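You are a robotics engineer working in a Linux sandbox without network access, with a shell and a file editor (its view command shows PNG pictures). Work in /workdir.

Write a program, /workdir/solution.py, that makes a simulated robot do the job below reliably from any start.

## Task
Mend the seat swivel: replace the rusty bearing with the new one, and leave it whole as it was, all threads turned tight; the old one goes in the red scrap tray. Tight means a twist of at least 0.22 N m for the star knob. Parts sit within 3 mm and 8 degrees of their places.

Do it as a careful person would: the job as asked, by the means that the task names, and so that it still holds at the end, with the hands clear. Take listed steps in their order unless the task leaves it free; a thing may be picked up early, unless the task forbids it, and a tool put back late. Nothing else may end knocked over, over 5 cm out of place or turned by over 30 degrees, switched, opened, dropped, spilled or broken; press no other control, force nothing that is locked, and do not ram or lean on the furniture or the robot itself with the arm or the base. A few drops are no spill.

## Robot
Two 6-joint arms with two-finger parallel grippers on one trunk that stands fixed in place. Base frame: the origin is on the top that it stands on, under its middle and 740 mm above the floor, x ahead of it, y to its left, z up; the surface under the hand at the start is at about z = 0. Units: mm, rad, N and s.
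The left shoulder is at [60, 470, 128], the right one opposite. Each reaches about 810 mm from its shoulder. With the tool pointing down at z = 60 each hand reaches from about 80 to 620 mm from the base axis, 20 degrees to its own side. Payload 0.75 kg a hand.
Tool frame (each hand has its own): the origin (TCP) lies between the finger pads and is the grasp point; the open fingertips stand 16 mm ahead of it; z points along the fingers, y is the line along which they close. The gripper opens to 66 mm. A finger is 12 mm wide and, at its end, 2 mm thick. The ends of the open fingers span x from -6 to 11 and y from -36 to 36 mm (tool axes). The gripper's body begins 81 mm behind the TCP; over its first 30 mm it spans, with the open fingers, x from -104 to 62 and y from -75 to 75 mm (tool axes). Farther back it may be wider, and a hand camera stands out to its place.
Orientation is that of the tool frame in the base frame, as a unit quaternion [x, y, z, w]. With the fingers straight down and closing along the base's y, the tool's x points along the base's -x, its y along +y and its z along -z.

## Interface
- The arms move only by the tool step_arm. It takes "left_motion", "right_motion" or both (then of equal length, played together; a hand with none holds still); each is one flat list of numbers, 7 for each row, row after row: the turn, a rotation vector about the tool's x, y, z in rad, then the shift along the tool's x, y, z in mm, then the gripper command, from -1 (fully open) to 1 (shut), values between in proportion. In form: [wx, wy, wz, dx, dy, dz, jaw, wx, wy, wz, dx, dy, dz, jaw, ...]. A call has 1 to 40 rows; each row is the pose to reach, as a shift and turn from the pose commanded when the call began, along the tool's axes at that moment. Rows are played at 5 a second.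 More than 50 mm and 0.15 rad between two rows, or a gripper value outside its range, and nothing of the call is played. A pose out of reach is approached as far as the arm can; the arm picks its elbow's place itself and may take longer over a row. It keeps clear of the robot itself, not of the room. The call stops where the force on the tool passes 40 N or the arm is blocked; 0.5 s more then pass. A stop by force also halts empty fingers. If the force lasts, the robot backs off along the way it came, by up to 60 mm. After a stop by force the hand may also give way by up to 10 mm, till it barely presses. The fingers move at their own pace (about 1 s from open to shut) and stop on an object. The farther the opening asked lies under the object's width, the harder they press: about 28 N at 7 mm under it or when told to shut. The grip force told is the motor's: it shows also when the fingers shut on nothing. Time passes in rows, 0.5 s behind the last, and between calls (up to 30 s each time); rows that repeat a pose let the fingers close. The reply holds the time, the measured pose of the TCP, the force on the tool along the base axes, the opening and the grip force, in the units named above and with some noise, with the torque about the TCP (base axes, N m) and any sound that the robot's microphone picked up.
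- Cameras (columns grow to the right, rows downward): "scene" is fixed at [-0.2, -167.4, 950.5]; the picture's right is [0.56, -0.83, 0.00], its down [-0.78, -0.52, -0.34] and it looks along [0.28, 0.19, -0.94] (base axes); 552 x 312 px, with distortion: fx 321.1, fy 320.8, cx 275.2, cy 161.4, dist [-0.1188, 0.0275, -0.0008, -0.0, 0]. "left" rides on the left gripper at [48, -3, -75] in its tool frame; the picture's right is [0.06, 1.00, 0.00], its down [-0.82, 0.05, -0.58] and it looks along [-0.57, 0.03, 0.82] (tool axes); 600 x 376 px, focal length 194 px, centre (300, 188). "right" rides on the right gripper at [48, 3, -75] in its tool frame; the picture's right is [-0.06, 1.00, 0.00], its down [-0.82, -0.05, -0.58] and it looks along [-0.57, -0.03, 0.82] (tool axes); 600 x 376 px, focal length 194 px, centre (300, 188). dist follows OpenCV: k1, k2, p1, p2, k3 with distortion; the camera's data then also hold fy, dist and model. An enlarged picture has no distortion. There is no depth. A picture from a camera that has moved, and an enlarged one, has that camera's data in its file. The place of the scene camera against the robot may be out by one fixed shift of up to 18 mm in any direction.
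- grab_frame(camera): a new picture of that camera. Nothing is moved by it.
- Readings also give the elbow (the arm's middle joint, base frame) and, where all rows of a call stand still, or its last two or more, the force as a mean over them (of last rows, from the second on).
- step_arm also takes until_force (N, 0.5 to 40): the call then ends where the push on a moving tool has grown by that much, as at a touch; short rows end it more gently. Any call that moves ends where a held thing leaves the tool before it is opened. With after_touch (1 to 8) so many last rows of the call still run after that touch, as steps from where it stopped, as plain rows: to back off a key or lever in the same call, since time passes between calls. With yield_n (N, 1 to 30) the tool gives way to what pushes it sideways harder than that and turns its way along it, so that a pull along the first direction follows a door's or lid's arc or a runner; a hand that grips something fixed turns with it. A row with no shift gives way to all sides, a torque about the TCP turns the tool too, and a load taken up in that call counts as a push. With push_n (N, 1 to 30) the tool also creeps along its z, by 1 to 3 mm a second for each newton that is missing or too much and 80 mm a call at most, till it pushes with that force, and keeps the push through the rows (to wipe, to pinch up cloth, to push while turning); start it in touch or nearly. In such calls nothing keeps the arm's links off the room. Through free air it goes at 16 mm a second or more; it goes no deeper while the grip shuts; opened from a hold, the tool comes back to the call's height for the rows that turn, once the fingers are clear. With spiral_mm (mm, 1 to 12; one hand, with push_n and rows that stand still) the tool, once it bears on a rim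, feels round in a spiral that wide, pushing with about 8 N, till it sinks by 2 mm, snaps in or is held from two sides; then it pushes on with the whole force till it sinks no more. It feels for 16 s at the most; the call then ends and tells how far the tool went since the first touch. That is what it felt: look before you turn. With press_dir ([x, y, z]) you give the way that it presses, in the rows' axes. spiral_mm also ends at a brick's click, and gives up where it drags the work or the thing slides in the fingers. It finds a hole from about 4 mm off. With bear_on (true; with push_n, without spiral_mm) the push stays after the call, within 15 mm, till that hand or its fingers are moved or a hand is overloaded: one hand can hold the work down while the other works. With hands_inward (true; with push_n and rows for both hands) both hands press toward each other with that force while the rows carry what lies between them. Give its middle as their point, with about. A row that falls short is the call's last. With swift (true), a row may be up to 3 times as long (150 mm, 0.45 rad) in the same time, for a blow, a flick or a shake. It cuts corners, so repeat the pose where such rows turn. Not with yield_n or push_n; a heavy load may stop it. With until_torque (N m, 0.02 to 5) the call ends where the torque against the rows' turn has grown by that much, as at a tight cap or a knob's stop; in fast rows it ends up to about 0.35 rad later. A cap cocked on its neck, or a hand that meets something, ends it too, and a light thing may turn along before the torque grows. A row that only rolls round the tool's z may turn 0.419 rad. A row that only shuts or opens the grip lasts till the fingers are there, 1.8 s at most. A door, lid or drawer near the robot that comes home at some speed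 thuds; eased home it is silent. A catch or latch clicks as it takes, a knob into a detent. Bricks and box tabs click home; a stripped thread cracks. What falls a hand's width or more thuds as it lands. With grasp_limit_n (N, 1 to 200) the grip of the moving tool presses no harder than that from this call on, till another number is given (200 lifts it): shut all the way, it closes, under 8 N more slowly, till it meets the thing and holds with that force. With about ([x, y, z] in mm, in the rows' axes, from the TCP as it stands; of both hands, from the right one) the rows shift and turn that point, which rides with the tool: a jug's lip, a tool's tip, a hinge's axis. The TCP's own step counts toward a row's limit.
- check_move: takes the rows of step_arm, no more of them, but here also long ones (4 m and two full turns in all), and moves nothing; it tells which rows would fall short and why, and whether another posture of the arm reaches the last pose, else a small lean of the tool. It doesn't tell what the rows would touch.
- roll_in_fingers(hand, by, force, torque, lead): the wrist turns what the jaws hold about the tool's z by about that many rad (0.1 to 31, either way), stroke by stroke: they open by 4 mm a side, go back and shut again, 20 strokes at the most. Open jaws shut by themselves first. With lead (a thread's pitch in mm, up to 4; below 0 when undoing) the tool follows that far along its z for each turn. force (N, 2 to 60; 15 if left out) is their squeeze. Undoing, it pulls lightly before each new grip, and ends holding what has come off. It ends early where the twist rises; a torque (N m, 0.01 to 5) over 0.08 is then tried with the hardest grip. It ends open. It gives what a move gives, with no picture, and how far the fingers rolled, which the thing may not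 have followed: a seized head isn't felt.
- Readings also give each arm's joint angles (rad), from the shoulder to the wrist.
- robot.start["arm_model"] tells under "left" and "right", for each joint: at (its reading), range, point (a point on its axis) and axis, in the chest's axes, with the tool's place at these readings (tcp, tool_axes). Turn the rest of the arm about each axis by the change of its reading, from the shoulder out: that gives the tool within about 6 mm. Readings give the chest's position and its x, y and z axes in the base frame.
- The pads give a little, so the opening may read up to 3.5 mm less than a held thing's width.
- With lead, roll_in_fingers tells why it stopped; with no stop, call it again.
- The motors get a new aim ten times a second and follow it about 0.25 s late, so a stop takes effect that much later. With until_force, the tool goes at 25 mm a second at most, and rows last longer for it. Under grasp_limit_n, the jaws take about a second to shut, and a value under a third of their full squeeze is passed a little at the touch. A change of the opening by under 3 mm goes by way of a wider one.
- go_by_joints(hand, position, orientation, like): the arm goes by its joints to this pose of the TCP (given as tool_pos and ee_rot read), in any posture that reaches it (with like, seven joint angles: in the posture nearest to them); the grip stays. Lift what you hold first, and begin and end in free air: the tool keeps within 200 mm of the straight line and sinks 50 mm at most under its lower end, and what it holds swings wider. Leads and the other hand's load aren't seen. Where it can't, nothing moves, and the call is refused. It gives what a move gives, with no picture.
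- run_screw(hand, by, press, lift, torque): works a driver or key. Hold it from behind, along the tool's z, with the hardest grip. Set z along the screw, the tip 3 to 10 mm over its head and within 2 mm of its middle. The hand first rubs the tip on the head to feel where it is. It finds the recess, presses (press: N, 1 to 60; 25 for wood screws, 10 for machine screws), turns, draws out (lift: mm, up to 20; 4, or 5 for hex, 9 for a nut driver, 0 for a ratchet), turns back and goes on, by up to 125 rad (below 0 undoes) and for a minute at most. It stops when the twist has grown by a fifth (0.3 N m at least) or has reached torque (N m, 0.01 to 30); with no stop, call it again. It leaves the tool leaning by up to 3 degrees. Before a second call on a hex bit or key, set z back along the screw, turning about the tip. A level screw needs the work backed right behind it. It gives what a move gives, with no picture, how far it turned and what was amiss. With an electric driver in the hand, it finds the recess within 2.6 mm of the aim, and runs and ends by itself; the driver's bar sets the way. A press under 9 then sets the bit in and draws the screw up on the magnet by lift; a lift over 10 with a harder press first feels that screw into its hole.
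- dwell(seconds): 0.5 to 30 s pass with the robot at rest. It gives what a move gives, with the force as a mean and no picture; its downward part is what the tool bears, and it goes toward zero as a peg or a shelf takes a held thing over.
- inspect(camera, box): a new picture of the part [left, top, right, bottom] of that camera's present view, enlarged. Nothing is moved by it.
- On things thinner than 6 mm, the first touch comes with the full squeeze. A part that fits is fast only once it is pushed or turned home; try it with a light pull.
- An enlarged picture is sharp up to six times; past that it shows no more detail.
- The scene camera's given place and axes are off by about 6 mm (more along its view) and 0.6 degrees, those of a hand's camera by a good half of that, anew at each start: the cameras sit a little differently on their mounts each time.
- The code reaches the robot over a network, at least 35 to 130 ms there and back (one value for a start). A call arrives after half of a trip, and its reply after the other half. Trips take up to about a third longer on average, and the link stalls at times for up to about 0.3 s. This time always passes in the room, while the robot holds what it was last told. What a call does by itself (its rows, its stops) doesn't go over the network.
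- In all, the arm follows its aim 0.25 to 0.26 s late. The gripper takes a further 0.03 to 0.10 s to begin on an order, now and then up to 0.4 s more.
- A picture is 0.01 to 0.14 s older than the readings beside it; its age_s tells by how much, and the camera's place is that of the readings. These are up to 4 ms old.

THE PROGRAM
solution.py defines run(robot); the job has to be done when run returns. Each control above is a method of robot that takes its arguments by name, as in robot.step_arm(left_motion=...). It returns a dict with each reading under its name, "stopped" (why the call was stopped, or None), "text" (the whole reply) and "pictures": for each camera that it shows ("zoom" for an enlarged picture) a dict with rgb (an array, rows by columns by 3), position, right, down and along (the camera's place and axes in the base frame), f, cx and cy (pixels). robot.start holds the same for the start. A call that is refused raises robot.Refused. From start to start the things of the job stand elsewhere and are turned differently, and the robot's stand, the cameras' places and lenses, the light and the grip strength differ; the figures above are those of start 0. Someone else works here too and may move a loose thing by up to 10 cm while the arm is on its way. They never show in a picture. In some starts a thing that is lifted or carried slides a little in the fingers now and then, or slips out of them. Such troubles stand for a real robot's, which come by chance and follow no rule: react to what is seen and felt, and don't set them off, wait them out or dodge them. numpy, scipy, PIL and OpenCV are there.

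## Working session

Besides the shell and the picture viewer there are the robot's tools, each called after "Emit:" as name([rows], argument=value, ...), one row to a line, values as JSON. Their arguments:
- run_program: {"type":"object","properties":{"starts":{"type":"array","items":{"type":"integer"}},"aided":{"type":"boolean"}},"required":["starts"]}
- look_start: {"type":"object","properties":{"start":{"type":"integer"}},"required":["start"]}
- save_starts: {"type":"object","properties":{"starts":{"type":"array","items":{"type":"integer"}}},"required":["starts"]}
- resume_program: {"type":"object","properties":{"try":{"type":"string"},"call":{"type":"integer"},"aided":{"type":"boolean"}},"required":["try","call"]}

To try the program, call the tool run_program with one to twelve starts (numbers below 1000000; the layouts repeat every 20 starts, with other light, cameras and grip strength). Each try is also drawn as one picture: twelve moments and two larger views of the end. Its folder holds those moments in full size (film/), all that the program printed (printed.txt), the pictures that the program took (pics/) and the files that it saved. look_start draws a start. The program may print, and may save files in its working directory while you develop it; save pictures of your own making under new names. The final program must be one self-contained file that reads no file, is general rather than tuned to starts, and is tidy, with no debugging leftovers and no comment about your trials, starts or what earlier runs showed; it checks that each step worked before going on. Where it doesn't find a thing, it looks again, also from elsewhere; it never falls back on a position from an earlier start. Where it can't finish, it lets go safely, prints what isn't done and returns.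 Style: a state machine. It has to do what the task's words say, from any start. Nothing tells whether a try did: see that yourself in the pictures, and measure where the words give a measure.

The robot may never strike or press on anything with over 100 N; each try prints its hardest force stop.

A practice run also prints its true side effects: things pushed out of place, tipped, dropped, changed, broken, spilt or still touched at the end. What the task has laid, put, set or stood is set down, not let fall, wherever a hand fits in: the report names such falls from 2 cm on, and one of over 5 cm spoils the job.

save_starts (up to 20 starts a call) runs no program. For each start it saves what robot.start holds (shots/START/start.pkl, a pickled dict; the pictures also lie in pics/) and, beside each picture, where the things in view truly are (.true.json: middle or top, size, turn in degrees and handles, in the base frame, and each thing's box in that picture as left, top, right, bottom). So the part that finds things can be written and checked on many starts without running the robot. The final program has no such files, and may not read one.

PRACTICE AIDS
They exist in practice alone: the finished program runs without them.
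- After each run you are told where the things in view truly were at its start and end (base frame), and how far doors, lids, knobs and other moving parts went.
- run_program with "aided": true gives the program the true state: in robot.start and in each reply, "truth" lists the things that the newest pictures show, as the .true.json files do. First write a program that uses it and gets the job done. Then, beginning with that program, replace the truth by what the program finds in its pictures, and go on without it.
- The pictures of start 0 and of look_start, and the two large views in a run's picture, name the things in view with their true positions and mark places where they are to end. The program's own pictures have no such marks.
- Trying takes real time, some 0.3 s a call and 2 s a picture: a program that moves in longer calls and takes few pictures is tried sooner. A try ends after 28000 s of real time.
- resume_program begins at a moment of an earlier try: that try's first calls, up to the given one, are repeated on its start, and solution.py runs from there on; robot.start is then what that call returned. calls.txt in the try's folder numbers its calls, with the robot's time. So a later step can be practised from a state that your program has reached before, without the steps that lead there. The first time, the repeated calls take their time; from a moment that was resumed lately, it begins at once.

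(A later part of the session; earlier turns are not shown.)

```bash
cd /workdir && cat dev/e4.py dev/dbg.py dev/dims1.py dev/dims3.py
```

```text
def hand_pose(arm, place, turn=0.0, lean=0.0):
    out = np.asarray(place, float) - arm.chain.shoulder
    return pose(rot_z(np.arctan2(out[1], out[0]) + turn) @ rot([0, -lean, 0]) @ DOWN, place)

def learn(arm, picture, fit, stand, trust=0.1):
    tool = stand @ inv(fit.frame) @ inv(arm.mount)
    lever = tool[:3, 3] - stand[:3, 3]
    slopes = np.block([[np.eye(3), np.zeros((3, 3))], [np.cross(np.eye(3), lever).T, np.eye(3)]]) @ block_diag(stand[:3, :3], stand[:3, :3])
    before = arm.tool
    arm.error.learn(arm.joints, arm.load, difference(tool, arm.read), trust * slopes @ fit.covariance @ slopes.T)
    d = difference(tool, before); e = difference(arm.tool, arm.read)
    say('sight', arm.side, fit.found, fit.sought, 'innov', np.degrees(d[:3]), d[3:], 'err', np.degrees(e[:3]), e[3:], 'J6', round(arm.joints[5], 2))

def run(robot):
    arms = [Arm(robot, s) for s in ('left', 'right')]
    seen = []
    for a in arms:
        say(a.calibrate(), a.mount[:3, 3])
        pic = a.adopt(a.view); fit = find_stand(pic); W = pic.camera @ fit.frame
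        level = rot_z(yaw_of(W)) @ W[:3, :3].T
        place = a.read[:3, 3] + level @ (W[:3, 3] - a.read[:3, 3])
        seen.append((pic, fit, np.r_[place[:2], yaw_of(W)]))
    m = np.mean([s[2] for s in seen], 0); stand = pose(rot_z(m[2]), (m[0], m[1], 0)); say([s[2] for s in seen])
    for a, s in zip(arms, seen): learn(a, s[0], s[1], stand, 1.0)
    arms.sort(key=lambda a: -a.chain.slack(pose(DOWN, stand[:3, 3] + [0, 0, 150])))
    M, O = arms
    S = stand[:3, 3]
    stack = [drum(26, 56, 72), drum(21, 120, 134), drum(15, 100, 110), SPIDER_HUB + [0, 0, 72]] + [b + [0, 0, 72] for b in SPIDER_ARMS]
    def sight(a, extra=[]):
        pic = a.look(apply(stand, np.r_[PLATE, STUD]), 16)
        fit = locate(pic, stand_edges(stack + extra), inv(pic.camera) @ stand, [.03] * 3 + [15] * 3, grid(0, 0, span(.03, .03), span(10, 2), span(10, 2), span(6, 6)), pic.mask(pic.hand, 5), 3.0)
        show('stand', pic, fit)
        if fit.share > .6 and fit.found > 40: learn(a, pic, fit, stand)
        pic.camera = a.tool @ a.mount
        return pic
    def status(n, M=M): say(n, 'tool', apply(inv(stand), M.tool[:3, 3]), 'tilt', np.degrees(M.tool[:2, 2]), 'cmd-read', (M.command - M.read)[:3, 3], 'F', M.force, 'T', M.torque, 'w', M.opening, M.grip)
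    def knob(z=114):
        pic = M.look(apply(stand, drum(30, 100, 150)), 10); best = None
        E = [Edge(b, DARKER, 6, [KNOB_NECK] + [x for x in KNOB_LOBES if x is not b]) for b in KNOB_LOBES]
        for yaw in np.arange(6) * np.pi / 15:
            f = locate(pic, E, inv(pic.camera) @ stand @ pose(rot_z(yaw), (0, 0, z)), [.02, .02, .3, 5, 5, 10], grid(0, 0, span(.07, .07), span(4, 1), span(4, 1), span(8, 1.5)), pic.mask(pic.hand, 5), 4., keep=1)
            if best is None or f.found > best.found: best = f
        show('knob', pic, best); K = inv(stand) @ pic.camera @ best.frame; say('knob', best.found, best.sought, K[:3, 3], np.degrees(rotvec(K)))
        return stand @ K
    O.go(hand_pose(O, [230, np.sign(O.chain.shoulder[1]) * 290, 250]))
    out = unit((S - M.chain.shoulder) * [1, 1, 0]); az = np.arctan2(out[1], out[0])
    M.go(hand_pose(M, S - 70 * out + [0, 0, 200])); sight(M)
    M.go(hand_pose(M, S + [0, 0, 160])); status('above'); sight(M); K = knob()
    M.roll(2.4); sight(M); K = knob()
    lobe = 2 * np.pi / 5
    for k in range(14):
        # tool x along a lobe's opposite gap
        now = yaw_of(M.tool)
        want = now + wrap(yaw_of(K) + np.pi / 2 + np.pi - now, lobe) if k == 0 else now + wrap(first + yaw_of(K) - now, lobe)
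        if k == 0:
            want = now + wrap(yaw_of(K) + np.pi - now, lobe); first = want - yaw_of(K)
        T = pose(rot_z(want) @ np.diag([1., -1, -1]), (S[0], S[1], K[2, 3] + 26))
        if k == 0: M.go(T, 12); status('down')
        M.settle(T, height=2); status('settled')
        M.set_jaw(0); status('shut'); M.error.epoch += 1
        if k == 0:
            knob()
            for j in range(4): M.roll(-0.06); status('crack')
        r = M.roll(-4 * lobe + (0.24 if k == 0 else 0)); status('rolled')
        if r['stopped']: return
        z = M.tool[2, 3]; c = M.command
        r = M.glide(displaced(c, np.r_[0, 0, 0, 0, 0, 10.]), 5); status('pull')
        if r['stopped']: return
        if M.tool[2, 3] - z > 3:
            M.glide(displaced(M.command, np.r_[0, 0, 0, 0, 0, 4.]), 5); status('pull2')
            if M.tool[2, 3] - z > 6: break
        M.glide(c, 5); status('relax')
        M.set_jaw(66); status('open')
        M.roll(4 * lobe); status('back')
        if k % 3 == 0: sight(M)
        K = knob(K[2, 3] + 1)
    else: return
    def photo(n, M=M):
        status(n, M); M.look(apply(M.tool, drum(40, -5, 35)), 10)
    def carry(to, z, turn=0, lean=0, M=M):
        p = M.tool[:3, 3].copy(); p[2] = max(p[2], z); T = pose(M.tool[:3, :3], p)
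        if M.go(T, 8)['stopped']: raise Trouble()
        status('up', M); M.settle(T, 2, 3); photo('lifted', M); M.look()
        if abs(M.joints[5]) > 1: M.roll(-M.joints[5])
        M.go(hand_pose(M, p - 50 * out + [0, 0, 15], turn, lean)); sight(M, [apply(inv(stand) @ M.tool, drum(30, -5, 35))]); M.look(apply(stand, drum(22, 50, 125)), 8)
        M.go(hand_pose(M, [to[0], to[1], z], turn, lean)); M.go(hand_pose(M, [to[0], to[1], to[2] + 30], turn, lean)); photo('low', M)
        for dz in (15, 6, 0, -4, -8): M.go(hand_pose(M, [to[0], to[1], to[2] + dz], turn, lean), 5); status(f'lower {dz}', M)
        M.go(hand_pose(M, [to[0], to[1], to[2] - 2], turn, lean), 5); photo('relaxed', M)
        M.set_jaw(66); photo('open', M); M.go(hand_pose(M, [to[0], to[1], 75], turn, lean), 15); status('over', M); M.look(drum(45, 0, 30) + [to[0], to[1], 0]); M.go(hand_pose(M, [to[0], to[1], 175], turn, lean)); M.look()
    def take(z, turn=0, lean=0):
        M.go(hand_pose(M, S + [0, 0, 165], turn, lean)); sight(M); photo('above')
        T = hand_pose(M, S + [0, 0, z + 15], turn, lean); M.go(T, 15); status('near'); M.settle(T, 1, 3); sight(M)
        T = hand_pose(M, S + [0, 0, z], turn, lean); M.settle(T, height=1); photo('at'); M.set_jaw(0); photo('shut'); M.error.epoch += 1
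    stack.pop(1); carry([225, -150, 26], 160)
    take(118.5); stack.pop(1); carry([150, -150, 17.5], 155)
    take(104, 0, .14); stack = stack[:1]; carry([165, -20, 32], 168, 0, .14)
    take(76, 0, .14); stack = []; carry([300, -276, 24], 160, 0, .14)
    M.go(hand_pose(M, S + [0, 0, 165])); sight(M); M.look(apply(stand, drum(22, 50, 125)), 8)
    M.go(hand_pose(M, S - 70 * out + [0, 0, 140], 0, 0.4)); sight(M); M.look(apply(stand, drum(12, 50, 125)), 8)
    M.go(hand_pose(M, S - 70 * out + [0, 0, 130], 0, 0.8)); sight(M); M.look(apply(stand, drum(12, 50, 125)), 8); M.look(apply(stand, drum(10, 95, 125)), 4)
    M.go(hand_pose(M, [250, -290, 230]))
    B = np.array([274 + S[0] - 349, 179 + S[1] + 11, 0])
    O.go(hand_pose(O, B + [0, 0, 150], 0, .2)); O.look(); O.look(drum(45, 0, 30) + B)
    O.go(hand_pose(O, B + [0, 0, 70], 0, .2)); O.look(); O.look(drum(45, 0, 30) + B)
    O.go(hand_pose(O, B + [0, 0, 150], 0, .2))
    O.go(hand_pose(O, S + [0, 0, 165], 0, .25)); sight(O); O.look(apply(stand, drum(22, 50, 125)), 8)
    O.go(hand_pose(O, [230, 290, 250]))
RESUME=None


# ---- development harness
import pickle as _pk, os as _os, time as _time, traceback as _tb
np.set_printoptions(precision=2, suppress=True, linewidth=200)
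_LOG = []
_OUT = ['.']
def _draw(pic, fit, gamma=.7):
    im = (np.clip(pic.rgb / 255, 0, 1) ** gamma * 255).astype(np.uint8)[:, :, ::-1].copy()
    if len(fit.marks):
        for q, h in zip(*fit.marks[:2]): cv2.circle(im, tuple(np.round(q).astype(int)), 1, (0, 255, 255) if h else (0, 0, 255), -1)
    return im
_N = [0]
def show(name, pic, fit):
    _N[0] += 1
    im = _draw(pic, fit); cv2.putText(im, f'c{len(_LOG)} {name} {fit.found}/{fit.sought}', (4, 370), 0, .5, (255, 255, 0), 1)
    cv2.imwrite(f'{_OUT[0]}/f{len(_LOG):03d}_{_N[0]:03d}_{name.replace(" ", "_")}.jpg', im, [cv2.IMWRITE_JPEG_QUALITY, 88])
def say(*a): print(f'[{len(_LOG)}]', *a)
def _pack(r):
    r = dict(r)
    r['pictures'] = {k: {**p, 'rgb': cv2.imencode('.png', np.asarray(p['rgb']))[1]} for k, p in (r.get('pictures') or {}).items()}
    return r
def _unpack(r):
    r = dict(r)
    r['pictures'] = {k: {**p, 'rgb': cv2.imdecode(p['rgb'], 1)} for k, p in r['pictures'].items()}
    return r
class _End(BaseException): pass
_STD = ('stops so far', 'time', 'left_', 'right_', 'chest', 'left joints', 'right joints', 'taken')
class _Rec:
    def __init__(s, robot, past=None, upto=0):
        s.robot = robot; s.past = past; s.upto = upto
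        s.start = _unpack(past['start']) if past else robot.start
        s.Refused = robot.Refused if robot else type('Refused', (Exception,), {})
        s.first = _pack(s.start)
    def __getattr__(s, name):
        def f(**kw):
            n = len(_LOG)
            if s.past and n < s.upto:
                nm, _, r = s.past['log'][n]
                if nm != name: print('REPLAY DIVERGES at', n + 1, nm, name); raise _End()
                _LOG.append((nm, kw, r)); r = _unpack(r)
            elif s.robot is None: raise _End()
            else:
                r = getattr(s.robot, name)(**kw); _LOG.append((name, kw, _pack(r)))
            extra = [l for l in r['text'].split('\n') if not l.startswith(_STD) and 'times; it has' not in l]
            if extra or r['stopped']: say('  >>', name, {k: v for k, v in kw.items() if 'motion' not in k}, r['stopped'], '|', ' | '.join(extra))
            return r
        return f
VERBOSE = [True]
def SERVO(arm, target, step, kick, joints):
    if VERBOSE[0]:
        m = difference(target, arm.tool)
        say('   servo', np.round(1e3 * step), 'kick', np.round(1e3 * kick), 'moved', np.round(1e3 * (arm.joints - joints)), 'miss', np.degrees(m[:3]), m[3:])
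_run = run
def run(robot, past=None, upto=0):
    if RESUME and robot is not None:
        past = _pk.load(open(f'/workdir/runs/{RESUME[0]}/log.pkl', 'rb')); upto = RESUME[1]
    rec = _Rec(robot, past, upto); t0 = _time.time()
    try: _run(rec)
    except _End: pass
    except Exception: _tb.print_exc(file=__import__('sys').stdout); print('CRASH')
    print('real', round(_time.time() - t0), 'cpu', round(_time.process_time()), 'calls', len(_LOG), 'pics', sum(1 for l in _LOG if l[2]['pictures']))
    if robot is not None: _pk.dump({'start': rec.first, 'log': _LOG}, open('log.pkl', 'wb'))
exec(open('dev/bundle.py').read().replace("exec(open('src/b_fit.py').read())", "exec(open('src/b_fit.py').read()); exec(open('src/c_models.py').read())"))
stand, D = pickle.load(open('dev/set005.pkl', 'rb'))
def get(n):
    d = D[n]; pic = Picture(d['data']); pic.white = d['white']; pic.camera = d['camera']; pic.tool = d['tool']
    pic.hand = [apply(inv(d['mount']), b) for b in finger_bodies(d['opening']) + finger_roots(d['opening'])]
    return pic
if __name__ == '__main__':
    def hexa(r, z, c, a):
        t = a + np.arange(6) * np.pi / 3; return np.c_[c[0] + r * np.cos(t), c[1] + r * np.sin(t), np.full(6, z)]
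    def model(p):
        plate = block([-60, 60], [-75, 75], [p['p0'], p['p1']], p['pr']); foot = block([-p['f'], p['f']], [-p['f'], p['f']], [p['f0'], p['f1']], p['fr'])
        ped = np.r_[drum(p['ped'], 25, p['ped1'] - 1), ring(p['ped'] - 1, p['ped1'])]
        shank = np.r_[drum(p['sh'], 56, p['sh1'] - 1), ring(p['sh'] - 1, p['sh1'])]; stud = np.r_[drum(p['st'], 101, p['st1']), ring(p['tip'], p['top'])]
        above = [ped, shank, stud] + RIBS + BOLTS
        E = [Edge(plate, GREENER, 5, above + [foot], pure=True), Edge(foot, -GREENER, 5, above, within=PLATE_TOP),
             Edge(ped, None, 5, [shank, stud] + RIBS), Edge(shank, None, 5, [stud], where=lambda q: q[:, 2] > 62), Edge(stud, None, 5, where=lambda q: q[:, 2] > 105)]
        E += [Edge(b, -DARKER, 10, [ped, shank, stud]) for b in star(hexa(p['br'], p['bz'], (p['b'], p['b']), 0), 4)][:0]
        E += [Edge(hexa(p['br'], p['bz'], (sx * p['b'], sy * p['b']), p['ba'] / 10), -DARKER, 10, [ped, shank, stud]) for sx in (-1, 1) for sy in (-1, 1)]
        return E
    p = dict(p0=2.3, p1=19, pr=2.8, f=44.9, f0=19, f1=25, fr=2.9, ped=22.4, ped1=56, sh=7, sh1=101, st=4, st1=119.5, tip=3, top=121, b=34, br=5.8, bz=29, ba=0.0)
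    views = []
    for n in (261, 262, 264, 265, 267, 268, 279, 280):
        pic = get(n); blind = pic.mask(pic.hand, 5)
        fit = locate(pic, model(p)[:5], inv(pic.camera) @ stand, [.03] * 3 + [15] * 3, grid(0, 0, 0, span(4, 1), span(4, 1), span(4, 2)), blind, 3.0)
        views.append([pic, fit.frame, blind])
    p = bundle(views, model, p)
    sheet([draw(v[0], fit_pose(v[0], model(p), v[1], [.001] * 3 + [.1] * 3, v[2], 3, 4)) for v in views], 3, 'v/m.png')
    for v in views: print(difference(v[0].camera @ v[1], stand) * [57.3, 57.3, 57.3, 1, 1, 1])
__name__ = 'x'
exec(open('dev/dims1.py').read()); exec(open('src/d_arm.py').read())
def rbox(p):
    pts = []
    for z, inset in [(p['z0'] + p['q'] * (1 - np.sin(a)), p['q'] * (1 - np.cos(a))) for a in np.linspace(0, np.pi / 2, 4)] + [(p['z1'] - p['q'] * (1 - np.sin(a)), p['q'] * (1 - np.cos(a))) for a in np.linspace(0, np.pi / 2, 4)]:
        r = p['r'] - inset
        for s in (-1, 1):
            pts += [[p['L'] - p['r'] + r * np.cos(a), s * (p['w'] - p['r'] + r * np.sin(a)), z] for a in np.linspace(0, np.pi / 2, 5)] + [[0, s * (p['w'] + p['dw'] - inset), z]]
    return np.array(pts)
arms = star(block([10, 85], [-10.95, 10.95], [74, 83.93], .5), 4, np.pi / 4); hub = drum(20, 72, 100)
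def model(p):
    lobes = [b + [0, 0, 109.4] for b in star(rbox(p), 5, np.radians(54) + p['yaw'] / 20)]; neck = drum(p['n'], 109.4 + p['n0'], 125)
    return [Edge(b, DARKER, 5, [neck] + [x for x in lobes if x is not b]) for b in lobes] + [Edge(neck, DARKER, 5, lobes)] + \
        [Edge(a, None, 4, [hub] + lobes) for a in arms] + [Edge(h, None, 4, [hub] + lobes) for h in star(ring(3.57, 83.93, 24, (73, 0)), 4, np.pi / 4)] + stand_edges([hub, drum(26, 56, 72)] + arms + lobes)
p = dict(L=21., w=5.2, dw=0., z0=10., z1=23.6, r=3.5, q=2.5, n=9., n0=0., yaw=0.)
views = []
held = lambda pic: pose(rot_z(yaw_of(pic.tool) + np.pi - np.radians(54)), pic.tool[:3, 3] - [0, 0, 25 + 109.4])
for n in (5, 7, 8, 10, 11, 15, 134, 141, 143, 145):
    pic = get(n); blind = pic.mask(pic.hand, 3)
    if n > 100: pic.which = slice(0, 6)
    W = stand if n < 100 else held(pic) if n < 145 else pose(held(pic)[:3, :3], held(pic)[:3, 3] * [1, 1, 0] - [0, 0, 109.4])
    C = shift(z=115)
    E = model(p)[getattr(pic, 'which', slice(None))]
    for e in E:
        e.points = e.points - [0, 0, 115]; e.hidden_by = [b - [0, 0, 115] for b in e.hidden_by]
        if e.within is not None: e.within = e.within - [0, 0, 115]
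    fit = locate(pic, E, inv(pic.camera) @ W @ C, [.02, .02, .1] + [10] * 3, grid(0, 0, span(.06, .03), span(7, .7), span(7, .7), span(6, 1.5)), blind, 3.0)
    views.append([pic, fit.frame @ inv(C), blind])
p = bundle(views, model, p, (6, 4, 3, 3, 3, 3), prior=10)
sheet([draw(v[0], fit_pose(v[0], model(p)[getattr(v[0], 'which', slice(None))], v[1], [.0001] * 3 + [.01] * 3, v[2], 3, 4)) for v in views[1:]], 3, 'v/m.png')
for v in views:
    W = v[0].camera @ v[1] @ shift(z=109.4); print(apply(inv(stand), W[:3, 3]), 'tilt', np.degrees(W[:2, 2]), 'in tool', apply(inv(v[0].tool), W[:3, 3]), np.degrees((inv(v[0].tool) @ W)[:2, 2]))
```

```bash
cd /workdir && cat dev/dims2.py dev/bundle.py dev/mkset.py dev/replay.py dev/lg.py dev/mont.py; ls v/r5 | tr '\n' ' '; nproc; free -g; cat shots/0/pics/*scene.true.json | head -100; ls shots/0 shots/0/pics
```

```text
__name__ = 'x'
exec(open('dev/dims1.py').read()); exec(open('src/d_arm.py').read())
def run(name, model, p, guesses, steps=None):
    views = []
    for n, W in guesses:
        pic = get(n); blind = pic.mask(pic.hand, 3); W = W(pic) if callable(W) else W
        fit = locate(pic, model(p), inv(pic.camera) @ W, [.05, .05, .1] + [10] * 3, grid(0, 0, steps if steps is not None else 0, span(7, .7), span(7, .7), span(6, 1.5)), blind, 3.0)
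        views.append([pic, fit.frame, blind])
    p = bundle(views, model, p)
    sheet([draw(v[0], fit_pose(v[0], model(p), v[1], [.001] * 3 + [.1] * 3, v[2], 3, 4)) for v in views], 3, f'v/{name}.png')
    for (n, _), v in zip(guesses, views):
        W = v[0].camera @ v[1]; print(n, 'stand', apply(inv(stand), W[:3, 3]), 'tilt', np.degrees(W[:2, 2]), 'yaw', np.degrees(yaw_of(inv(stand) @ W)).round(1), 'in tool', apply(inv(v[0].tool), W[:3, 3]), np.degrees((inv(v[0].tool) @ W)[:2, 2]))
at = lambda z: stand @ shift(z=z)
held = lambda dz, yaw=None: lambda pic: pose(rot_z(yaw_of(pic.tool) + (yaw or 0)), pic.tool[:3, 3] - [0, 0, dz])
under = lambda z, yaw=0: lambda pic: pose(rot_z(yaw_of(pic.tool) + yaw), pic.tool[:3, 3] * [1, 1, 0] + [0, 0, z])
which = sys.argv[1]
if which == 'collar':
    def model(p): return [Edge(ring(15, 9, 96), None, 4), Edge(ring(p['b'], 9), None, 4), Edge(drum(15, p['lo'], 9), None, 4, side=-1)]
    run('m', model, dict(b=4.5, lo=0.), [(165, held(17)), (169, held(17)), (172, held(17)), (179, held(17)), (183, under(0))])
if which == 'bearing':
    def model(p): return [Edge(ring(26, 16, 96), None, 4), Edge(ring(p['b'], 16), None, 4), Edge(drum(26, p['lo'], 16), None, 4, side=-1)]
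    B = lambda pic: pose(None, [274 + stand[0, 3] - 349 + 12, 179 + stand[1, 3] + 11 + 3, 3])
    run('m', model, dict(b=7.5, lo=0.), [(239, held(20)), (243, held(20)), (246, held(20)), (253, held(20)), (257, lambda pic: under(4)(pic) @ shift(-6, 0, 0))])
if which == 'spider':
    def model(p):
        arms = star(block([10, p['L']], [-p['w'], p['w']], [p['a0'], p['a1']], .5), 4, np.pi / 4); hub = drum(20, 0, 28)
        return [Edge(ring(20, 28, 96), None, 3), Edge(ring(p['b'], 28), None, 3)] + [Edge(a, None, 4, [hub]) for a in arms] + [Edge(h, None, 4, [hub]) for h in star(ring(p['hr'], p['a1'], 24, (p['h'], 0)), 4, np.pi / 4)]
    y = yaw_of(stand) - yaw_of(D[198]['tool'])
    run('m', model, dict(b=7.5, L=85., w=11., a0=2., a1=12., h=73., hr=3.6), [(188, at(72)), (198, at(72)), (201, held(33, y)), (208, held(33, y)), (219, lambda pic: under(0, y)(pic) @ shift(0, 0, 0))], span(.04, .02))
if which == 'knob':
    def model(p):
        lobes = star(block([0, p['L']], [-p['w'], p['w']], [p['z0'], 23.6], p['r']), 5); neck = drum(p['n'], 0, 14)
        return [Edge(b, DARKER, 6, [neck] + [x for x in lobes if x is not b]) for b in lobes] + [Edge(neck, DARKER, 6, lobes)]
    K = lambda z: lambda pic: stand @ pose(rot_z(np.radians(54)), (0, 0, z))
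    run('m', model, dict(L=20.5, w=5.1, z0=11., r=2.5, n=9.), [(8, K(109.4)), (11, K(109.4)), (15, K(109.4)), (28, K(110.4)), (126, held(26, np.pi)), (131, held(26, np.pi)), (134, held(26, np.pi)), (141, held(26, np.pi)), (145, under(0, np.pi))], span(.06, .03))
import sys; sys.path.insert(0,'dev')
exec(open('src/a_geom.py').read()); exec(open('src/b_fit.py').read())
from vis0 import load
import glob,pickle
np.set_printoptions(precision=2, suppress=True, linewidth=200)
def draw(pic,fit,gamma=.7):
    im=(np.clip(pic.rgb/255,0,1)**gamma*255).astype(np.uint8)[:,:,::-1].copy()
    if len(fit.marks):
      for q,h in zip(*fit.marks[:2]): cv2.circle(im,tuple(np.round(q).astype(int)),1,(0,255,255) if h else (0,0,255),-1)
    return im
def sheet(ims,cols,out):
    ims=list(ims)+[ims[0]*0]*(-len(ims)%cols)
    cv2.imwrite(out,np.vstack([np.hstack(ims[i:i+cols]) for i in range(0,len(ims),cols)]))
def bundle(views,model,p,reaches=(6,4,3,3),prior=3.0):
    """views: [pic,frame,blind]"""
    p0=np.array(list(p.values()),float)
    for reach in reaches:
        data=[]
        for pic,fr,blind in views:
            d=[]
            for e in model(p)[getattr(pic,"which",slice(None))]:
                P,n=e.trace(pic,fr,3); px=pic.project(P)
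                if len(P) and blind is not None: ok=~pic.covered(px,blind); px,n=px[ok],n[ok]
                if not len(px): d.append(np.zeros((0,2))); continue
                st,al=e.response(pic,px,n,reach); k=np.clip((st*al).argmax(1),1,2*reach-1); i=np.arange(len(k))
                o=k-reach+.5*(st[i,k+1]-st[i,k-1])/np.maximum(2*st[i,k]-st[i,k-1]-st[i,k+1],1e-6); ok=(st[i,k]>.8)&(abs(o)<reach-1)&(st[i,k]>=st[i,k+1])&(st[i,k]>=st[i,k-1])
                d.append((px+o[:,None]*n)[ok])
            data.append(d)
        def res(M,pic,fr,d):
            out=[]
            for e,uv in zip(M[getattr(pic,"which",slice(None))],d):
                if not len(uv): continue
                h=pic.project(apply(fr,e.points)); h=h[cv2.convexHull(h.astype(np.float32),returnPoints=False)[:,0]]; dd=np.roll(h,-1,0)-h; n=unit(np.c_[dd[:,1],-dd[:,0]]); n*=np.sign(((h-h.mean(0))*n).sum(1))[:,None]
                out.append((uv@n.T-(h*n).sum(1)).max(1))
            return np.concatenate(out)/.5
        for _ in range(3):
            M=model(p); Ms=[model({**p,k:p[k]+.02}) for k in p]; n=len(p)+6*len(views)
            H=np.zeros((n,n)); g=np.zeros(n); H[:len(p),:len(p)]=np.eye(len(p))/prior**2*30; g[:len(p)]=(np.array(list(p.values()))-p0)/prior**2*30; allr=[]
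            for j,((pic,fr,_),d) in enumerate(zip(views,data)):
                r=res(M,pic,fr,d); J=np.zeros((len(r),n)); allr.append(r*.5)
                for a,Mk in enumerate(Ms): J[:,a]=(res(Mk,pic,fr,d)-r)/.02
                for a in range(6):
                    h=1e-4 if a<3 else .02; J[:,len(p)+6*j+a]=(res(M,pic,nudge(fr,np.eye(6)[a]*h),d)-r)/h
                w=1/(1+r**2); H+=J.T@(J*w[:,None]); g+=J.T@(w*r)
            H[len(p):,len(p):]+=np.diag(np.tile([1e3]*3+[.1]*3,len(views)))
            x=-np.linalg.solve(H,g); p=dict(zip(p,np.array(list(p.values()))+x[:len(p)]))
            for j,v in enumerate(views): v[1]=nudge(v[1],x[len(p)+6*j:][:6])
        print({k:round(float(v),2) for k,v in p.items()},np.median(abs(np.concatenate(allr))).round(3))
    return p
def finger(w,s):
    a=np.array([[8.9,0,16],[-.8,0,16],[8.9,2,16],[-.8,2,16],[19.4,5.7,-40],[-21.2,5.7,-40],[19.4,29.5,-40],[-21.2,29.5,-40]],float)
    a[:,1]=s*(a[:,1]+w/2); return a
def tool(r,side): return pose(Rotation.from_quat(r[side+'_ee_rot']).as_matrix(),r[side+'_tool_pos'])
GREEN=np.array((-0.7,1,-0.3))
import sys, pickle, os, glob
run_dir = glob.glob(f'/workdir/runs/{sys.argv[1]}*')[0]
g = {}
src = open(run_dir + '/solution.py').read()
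exec(compile(src, 'sol', 'exec'), g)
g['show'] = lambda *a: None; g['say'] = lambda *a: None
out = {}; arms = {}; st = {}
old = g['Arm'].adopt
def adopt(self, pic):
    pic = old(self, pic); arms[self.side] = self
    out[len(g['_LOG'])] = dict(side=self.side, camera=pic.camera, tool=self.tool, opening=self.opening, white=self.white, mount=self.mount, joints=self.joints, read=self.read)
    return pic
g['Arm'].adopt = adopt
oldl = g['learn']
def learn(arm, picture, fit, stand, *a): st['s'] = stand; return oldl(arm, picture, fit, stand, *a)
g['learn'] = learn
past = pickle.load(open(run_dir + '/log.pkl', 'rb'))
g['run'](None, past, len(past['log']))
for n, d in out.items():
    r = g['_unpack'](past['log'][n - 1][2]); d['data'] = list(r['pictures'].values())[0]
    a = arms[d['side']]; d['tool'] = g['displaced'](d['read'], a.error.predict(d['joints'], 0)); d['camera'] = d['tool'] @ a.mount
pickle.dump((st['s'], out), open(f'/workdir/dev/set{sys.argv[1]}.pkl', 'wb'))
import sys, pickle, os, shutil, glob
run_dir = glob.glob(f'/workdir/runs/{sys.argv[1]}*')[0]
src = sys.argv[2] if len(sys.argv) > 2 else '/workdir/solution.py'
g = {}
exec(compile(open(src).read(), src, 'exec'), g)
out = '/workdir/v/replay'; shutil.rmtree(out, ignore_errors=True); os.makedirs(out); g['_OUT'][0] = out
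past = pickle.load(open(run_dir + '/log.pkl', 'rb'))
g['run'](None, past, len(past['log']))
import sys, pickle, glob
import numpy as np
np.set_printoptions(precision=3, suppress=True, linewidth=200)
d = glob.glob(f'/workdir/runs/{sys.argv[1]}*')[0]
L = pickle.load(open(d + '/log.pkl', 'rb'))['log']
for n in map(int, sys.argv[2:]):
    nm, kw, r = L[n - 1]
    print('-----', n, nm, {k: (np.round(v, 2).tolist() if 'motion' in k else v) for k, v in kw.items()})
    print(r['text'])
import sys, numpy as np
from PIL import Image, ImageDraw
out=sys.argv[1]; cols=int(sys.argv[2]); fs=sys.argv[3:]
ims=[]
for f in fs:
    im=Image.open(f).convert('RGB'); d=ImageDraw.Draw(im); d.text((4,4),'/'.join(f.split('/')[-3:]).replace('pics/',''),fill=(255,255,0)); ims.append(im)
w=max(i.width for i in ims); h=max(i.height for i in ims); rows=-(-len(ims)//cols)
M=Image.new('RGB',(w*cols,h*rows))
for k,i in enumerate(ims): M.paste(i,((k%cols)*w,(k//cols)*h))
M.save(out)
1.png 10.png 103.png 11.png 117.png 118.png 126.png 127.png 130.png 131.png 134.png 141.png 143.png 145.png 147.png 149.png 15.png 150.png 152.png 161.png 163.png 165.png 166.png 168.png 169.png 172.png 179.png 181.png 183.png 185.png 187.png 188.png 191.png 196.png 198.png 2.png 201.png 202.png 204.png 205.png 208.png 215.png 217.png 219.png 221.png 223.png 224.png 227.png 234.png 236.png 239.png 240.png 242.png 243.png 246.png 253.png 255.png 257.png 259.png 261.png 262.png 264.png 265.png 267.png 268.png 269.png 27.png 272.png 273.png 275.png 276.png 279.png 28.png 280.png 43.png 5.png 57.png 7.png 74.png 75.png 8.png 92.png 2
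               total        used        free      shared  buff/cache   available
Mem:               3           0           3           0           0           3
Swap:              0           0           0
{"time_s": 0.0, "things": [{"name": "new bearing", "centre": [274.0, 179.0, 8.0], "size": [52.0, 52.0, 16.0], "yaw": -180.0, "tilt": 0, "foot_top_z": [0.0, 16.0], "box": [226, 125, 244, 142]}, {"name": "seat spider", "centre": [349.0, -11.0, 86.0], "size": [136.0, 136.0, 28.0], "yaw": -90.0, "tilt": 0, "foot_top_z": [72.0, 100.0], "box": [271, 111, 328, 165]}, {"name": "brass collar", "centre": [349.0, -11.0, 105.0], "size": [30.0, 30.0, 9.0], "yaw": -90.0, "tilt": 0, "foot_top_z": [101.0, 110.0], "box": [295, 133, 305, 139]}, {"name": "star knob", "centre": [349.0, -12.0, 121.0], "size": [39.0, 41.0, 24.0], "yaw": -90.0, "tilt": 0, "foot_top_z": [109.0, 133.0], "box": [293, 124, 307, 137]}, {"name": "rusty bearing", "centre": [349.0, -11.0, 64.0], "size": [52.0, 52.0, 16.0], "yaw": -90.0, "tilt": 0, "foot_top_z": [56.0, 72.0], "box": [291, 133, 307, 148]}, {"name": "scrap", "top": [315.0, -278.0, 4.0], "size": [124.0, 104.0], "yaw": -117.0}, {"name": "red scrap tray", "centre": [315.0, -278.0, 15.0], "size": [130.0, 110.0, 30.0], "yaw": -117.0, "tilt": 0, "foot_top_z": [0.0, 30.0], "box": [340, 173, 394, 228]}, {"name": "swivel stand", "centre": [349.0, -11.0, 60.0], "size": [150.0, 120.0, 121.0], "yaw": -90.0, "tilt": 0, "foot_top_z": [0.0, 121.0], "box": [268, 120, 328, 174]}, {"name": "leaflet", "centre": [645.0, -19.0, 133.0], "size": [420.0, 193.0, 265.0], "yaw": -88.0, "tilt": 0, "foot_top_z": [0.0, 265.0], "box": [279, -12, 442, 115]}]}shots/0:
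pics
start.pkl

shots/0/pics:
000_left.json
000_left.png
000_left.true.json
000_right.json
000_right.png
000_right.true.json
000_scene.json
000_scene.png
000_scene.true.json
```

View /workdir/start0/pics/000_scene.png

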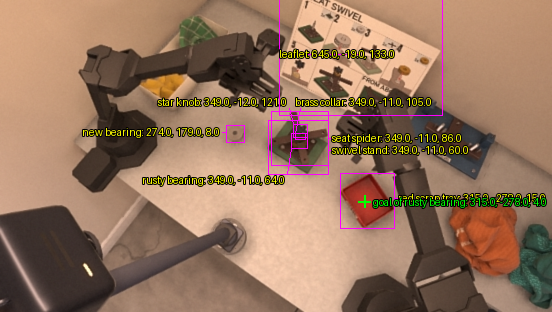

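View /workdir/runs/005_start0/film.png

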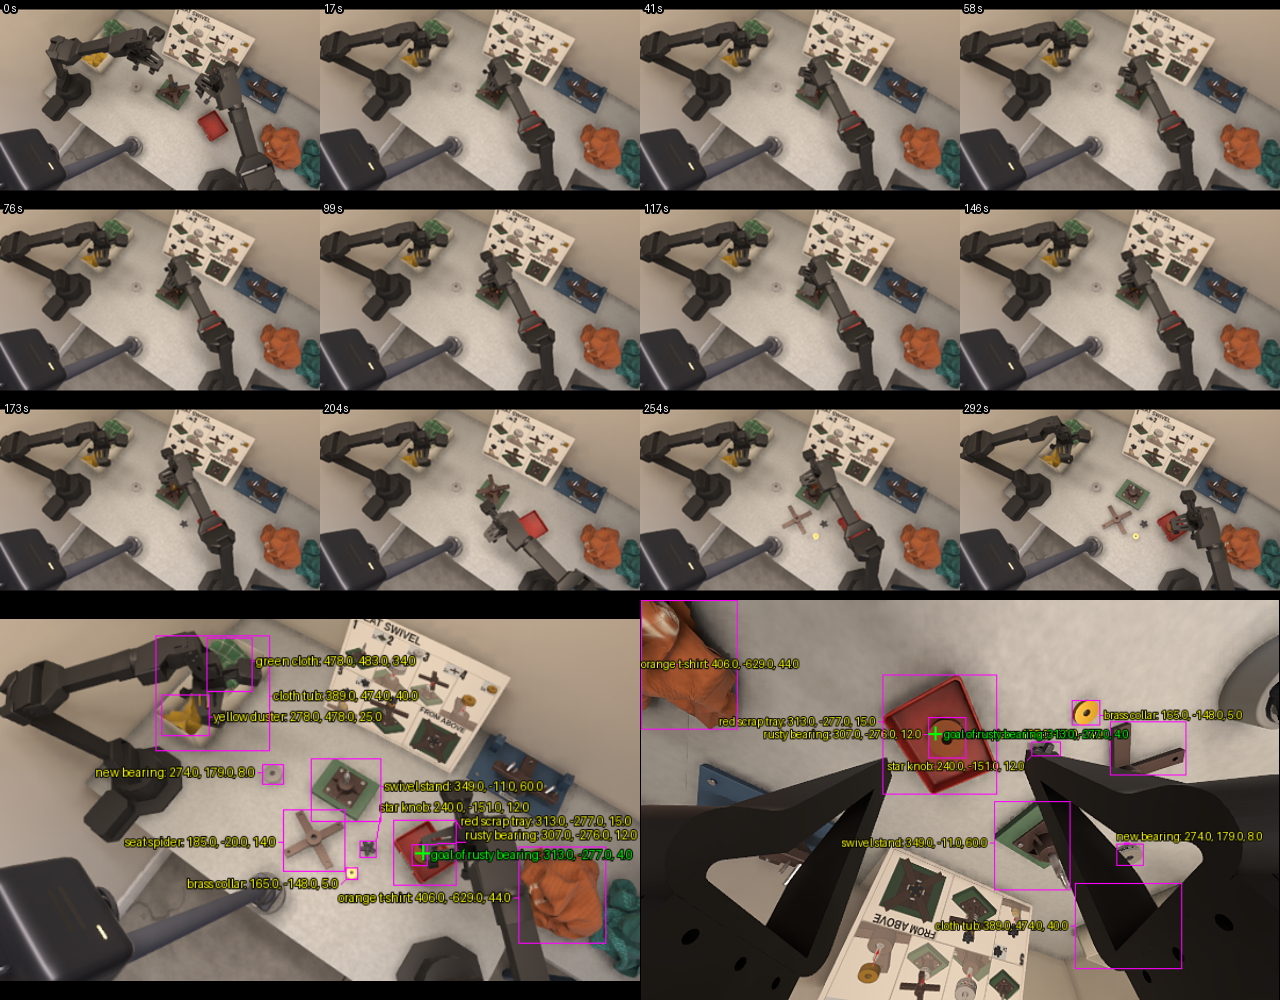

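```bash
cd /workdir && python dev/mont.py v/m.png 3 v/r5/{126,134,147,168,172,185,201,204,221,239,242,259}.png && python dev/mont.py v/m2.png 3 v/r5/{261,262,265,268,269,272,273,275,276,279,280,150}.png
```

```text
(no output)
```

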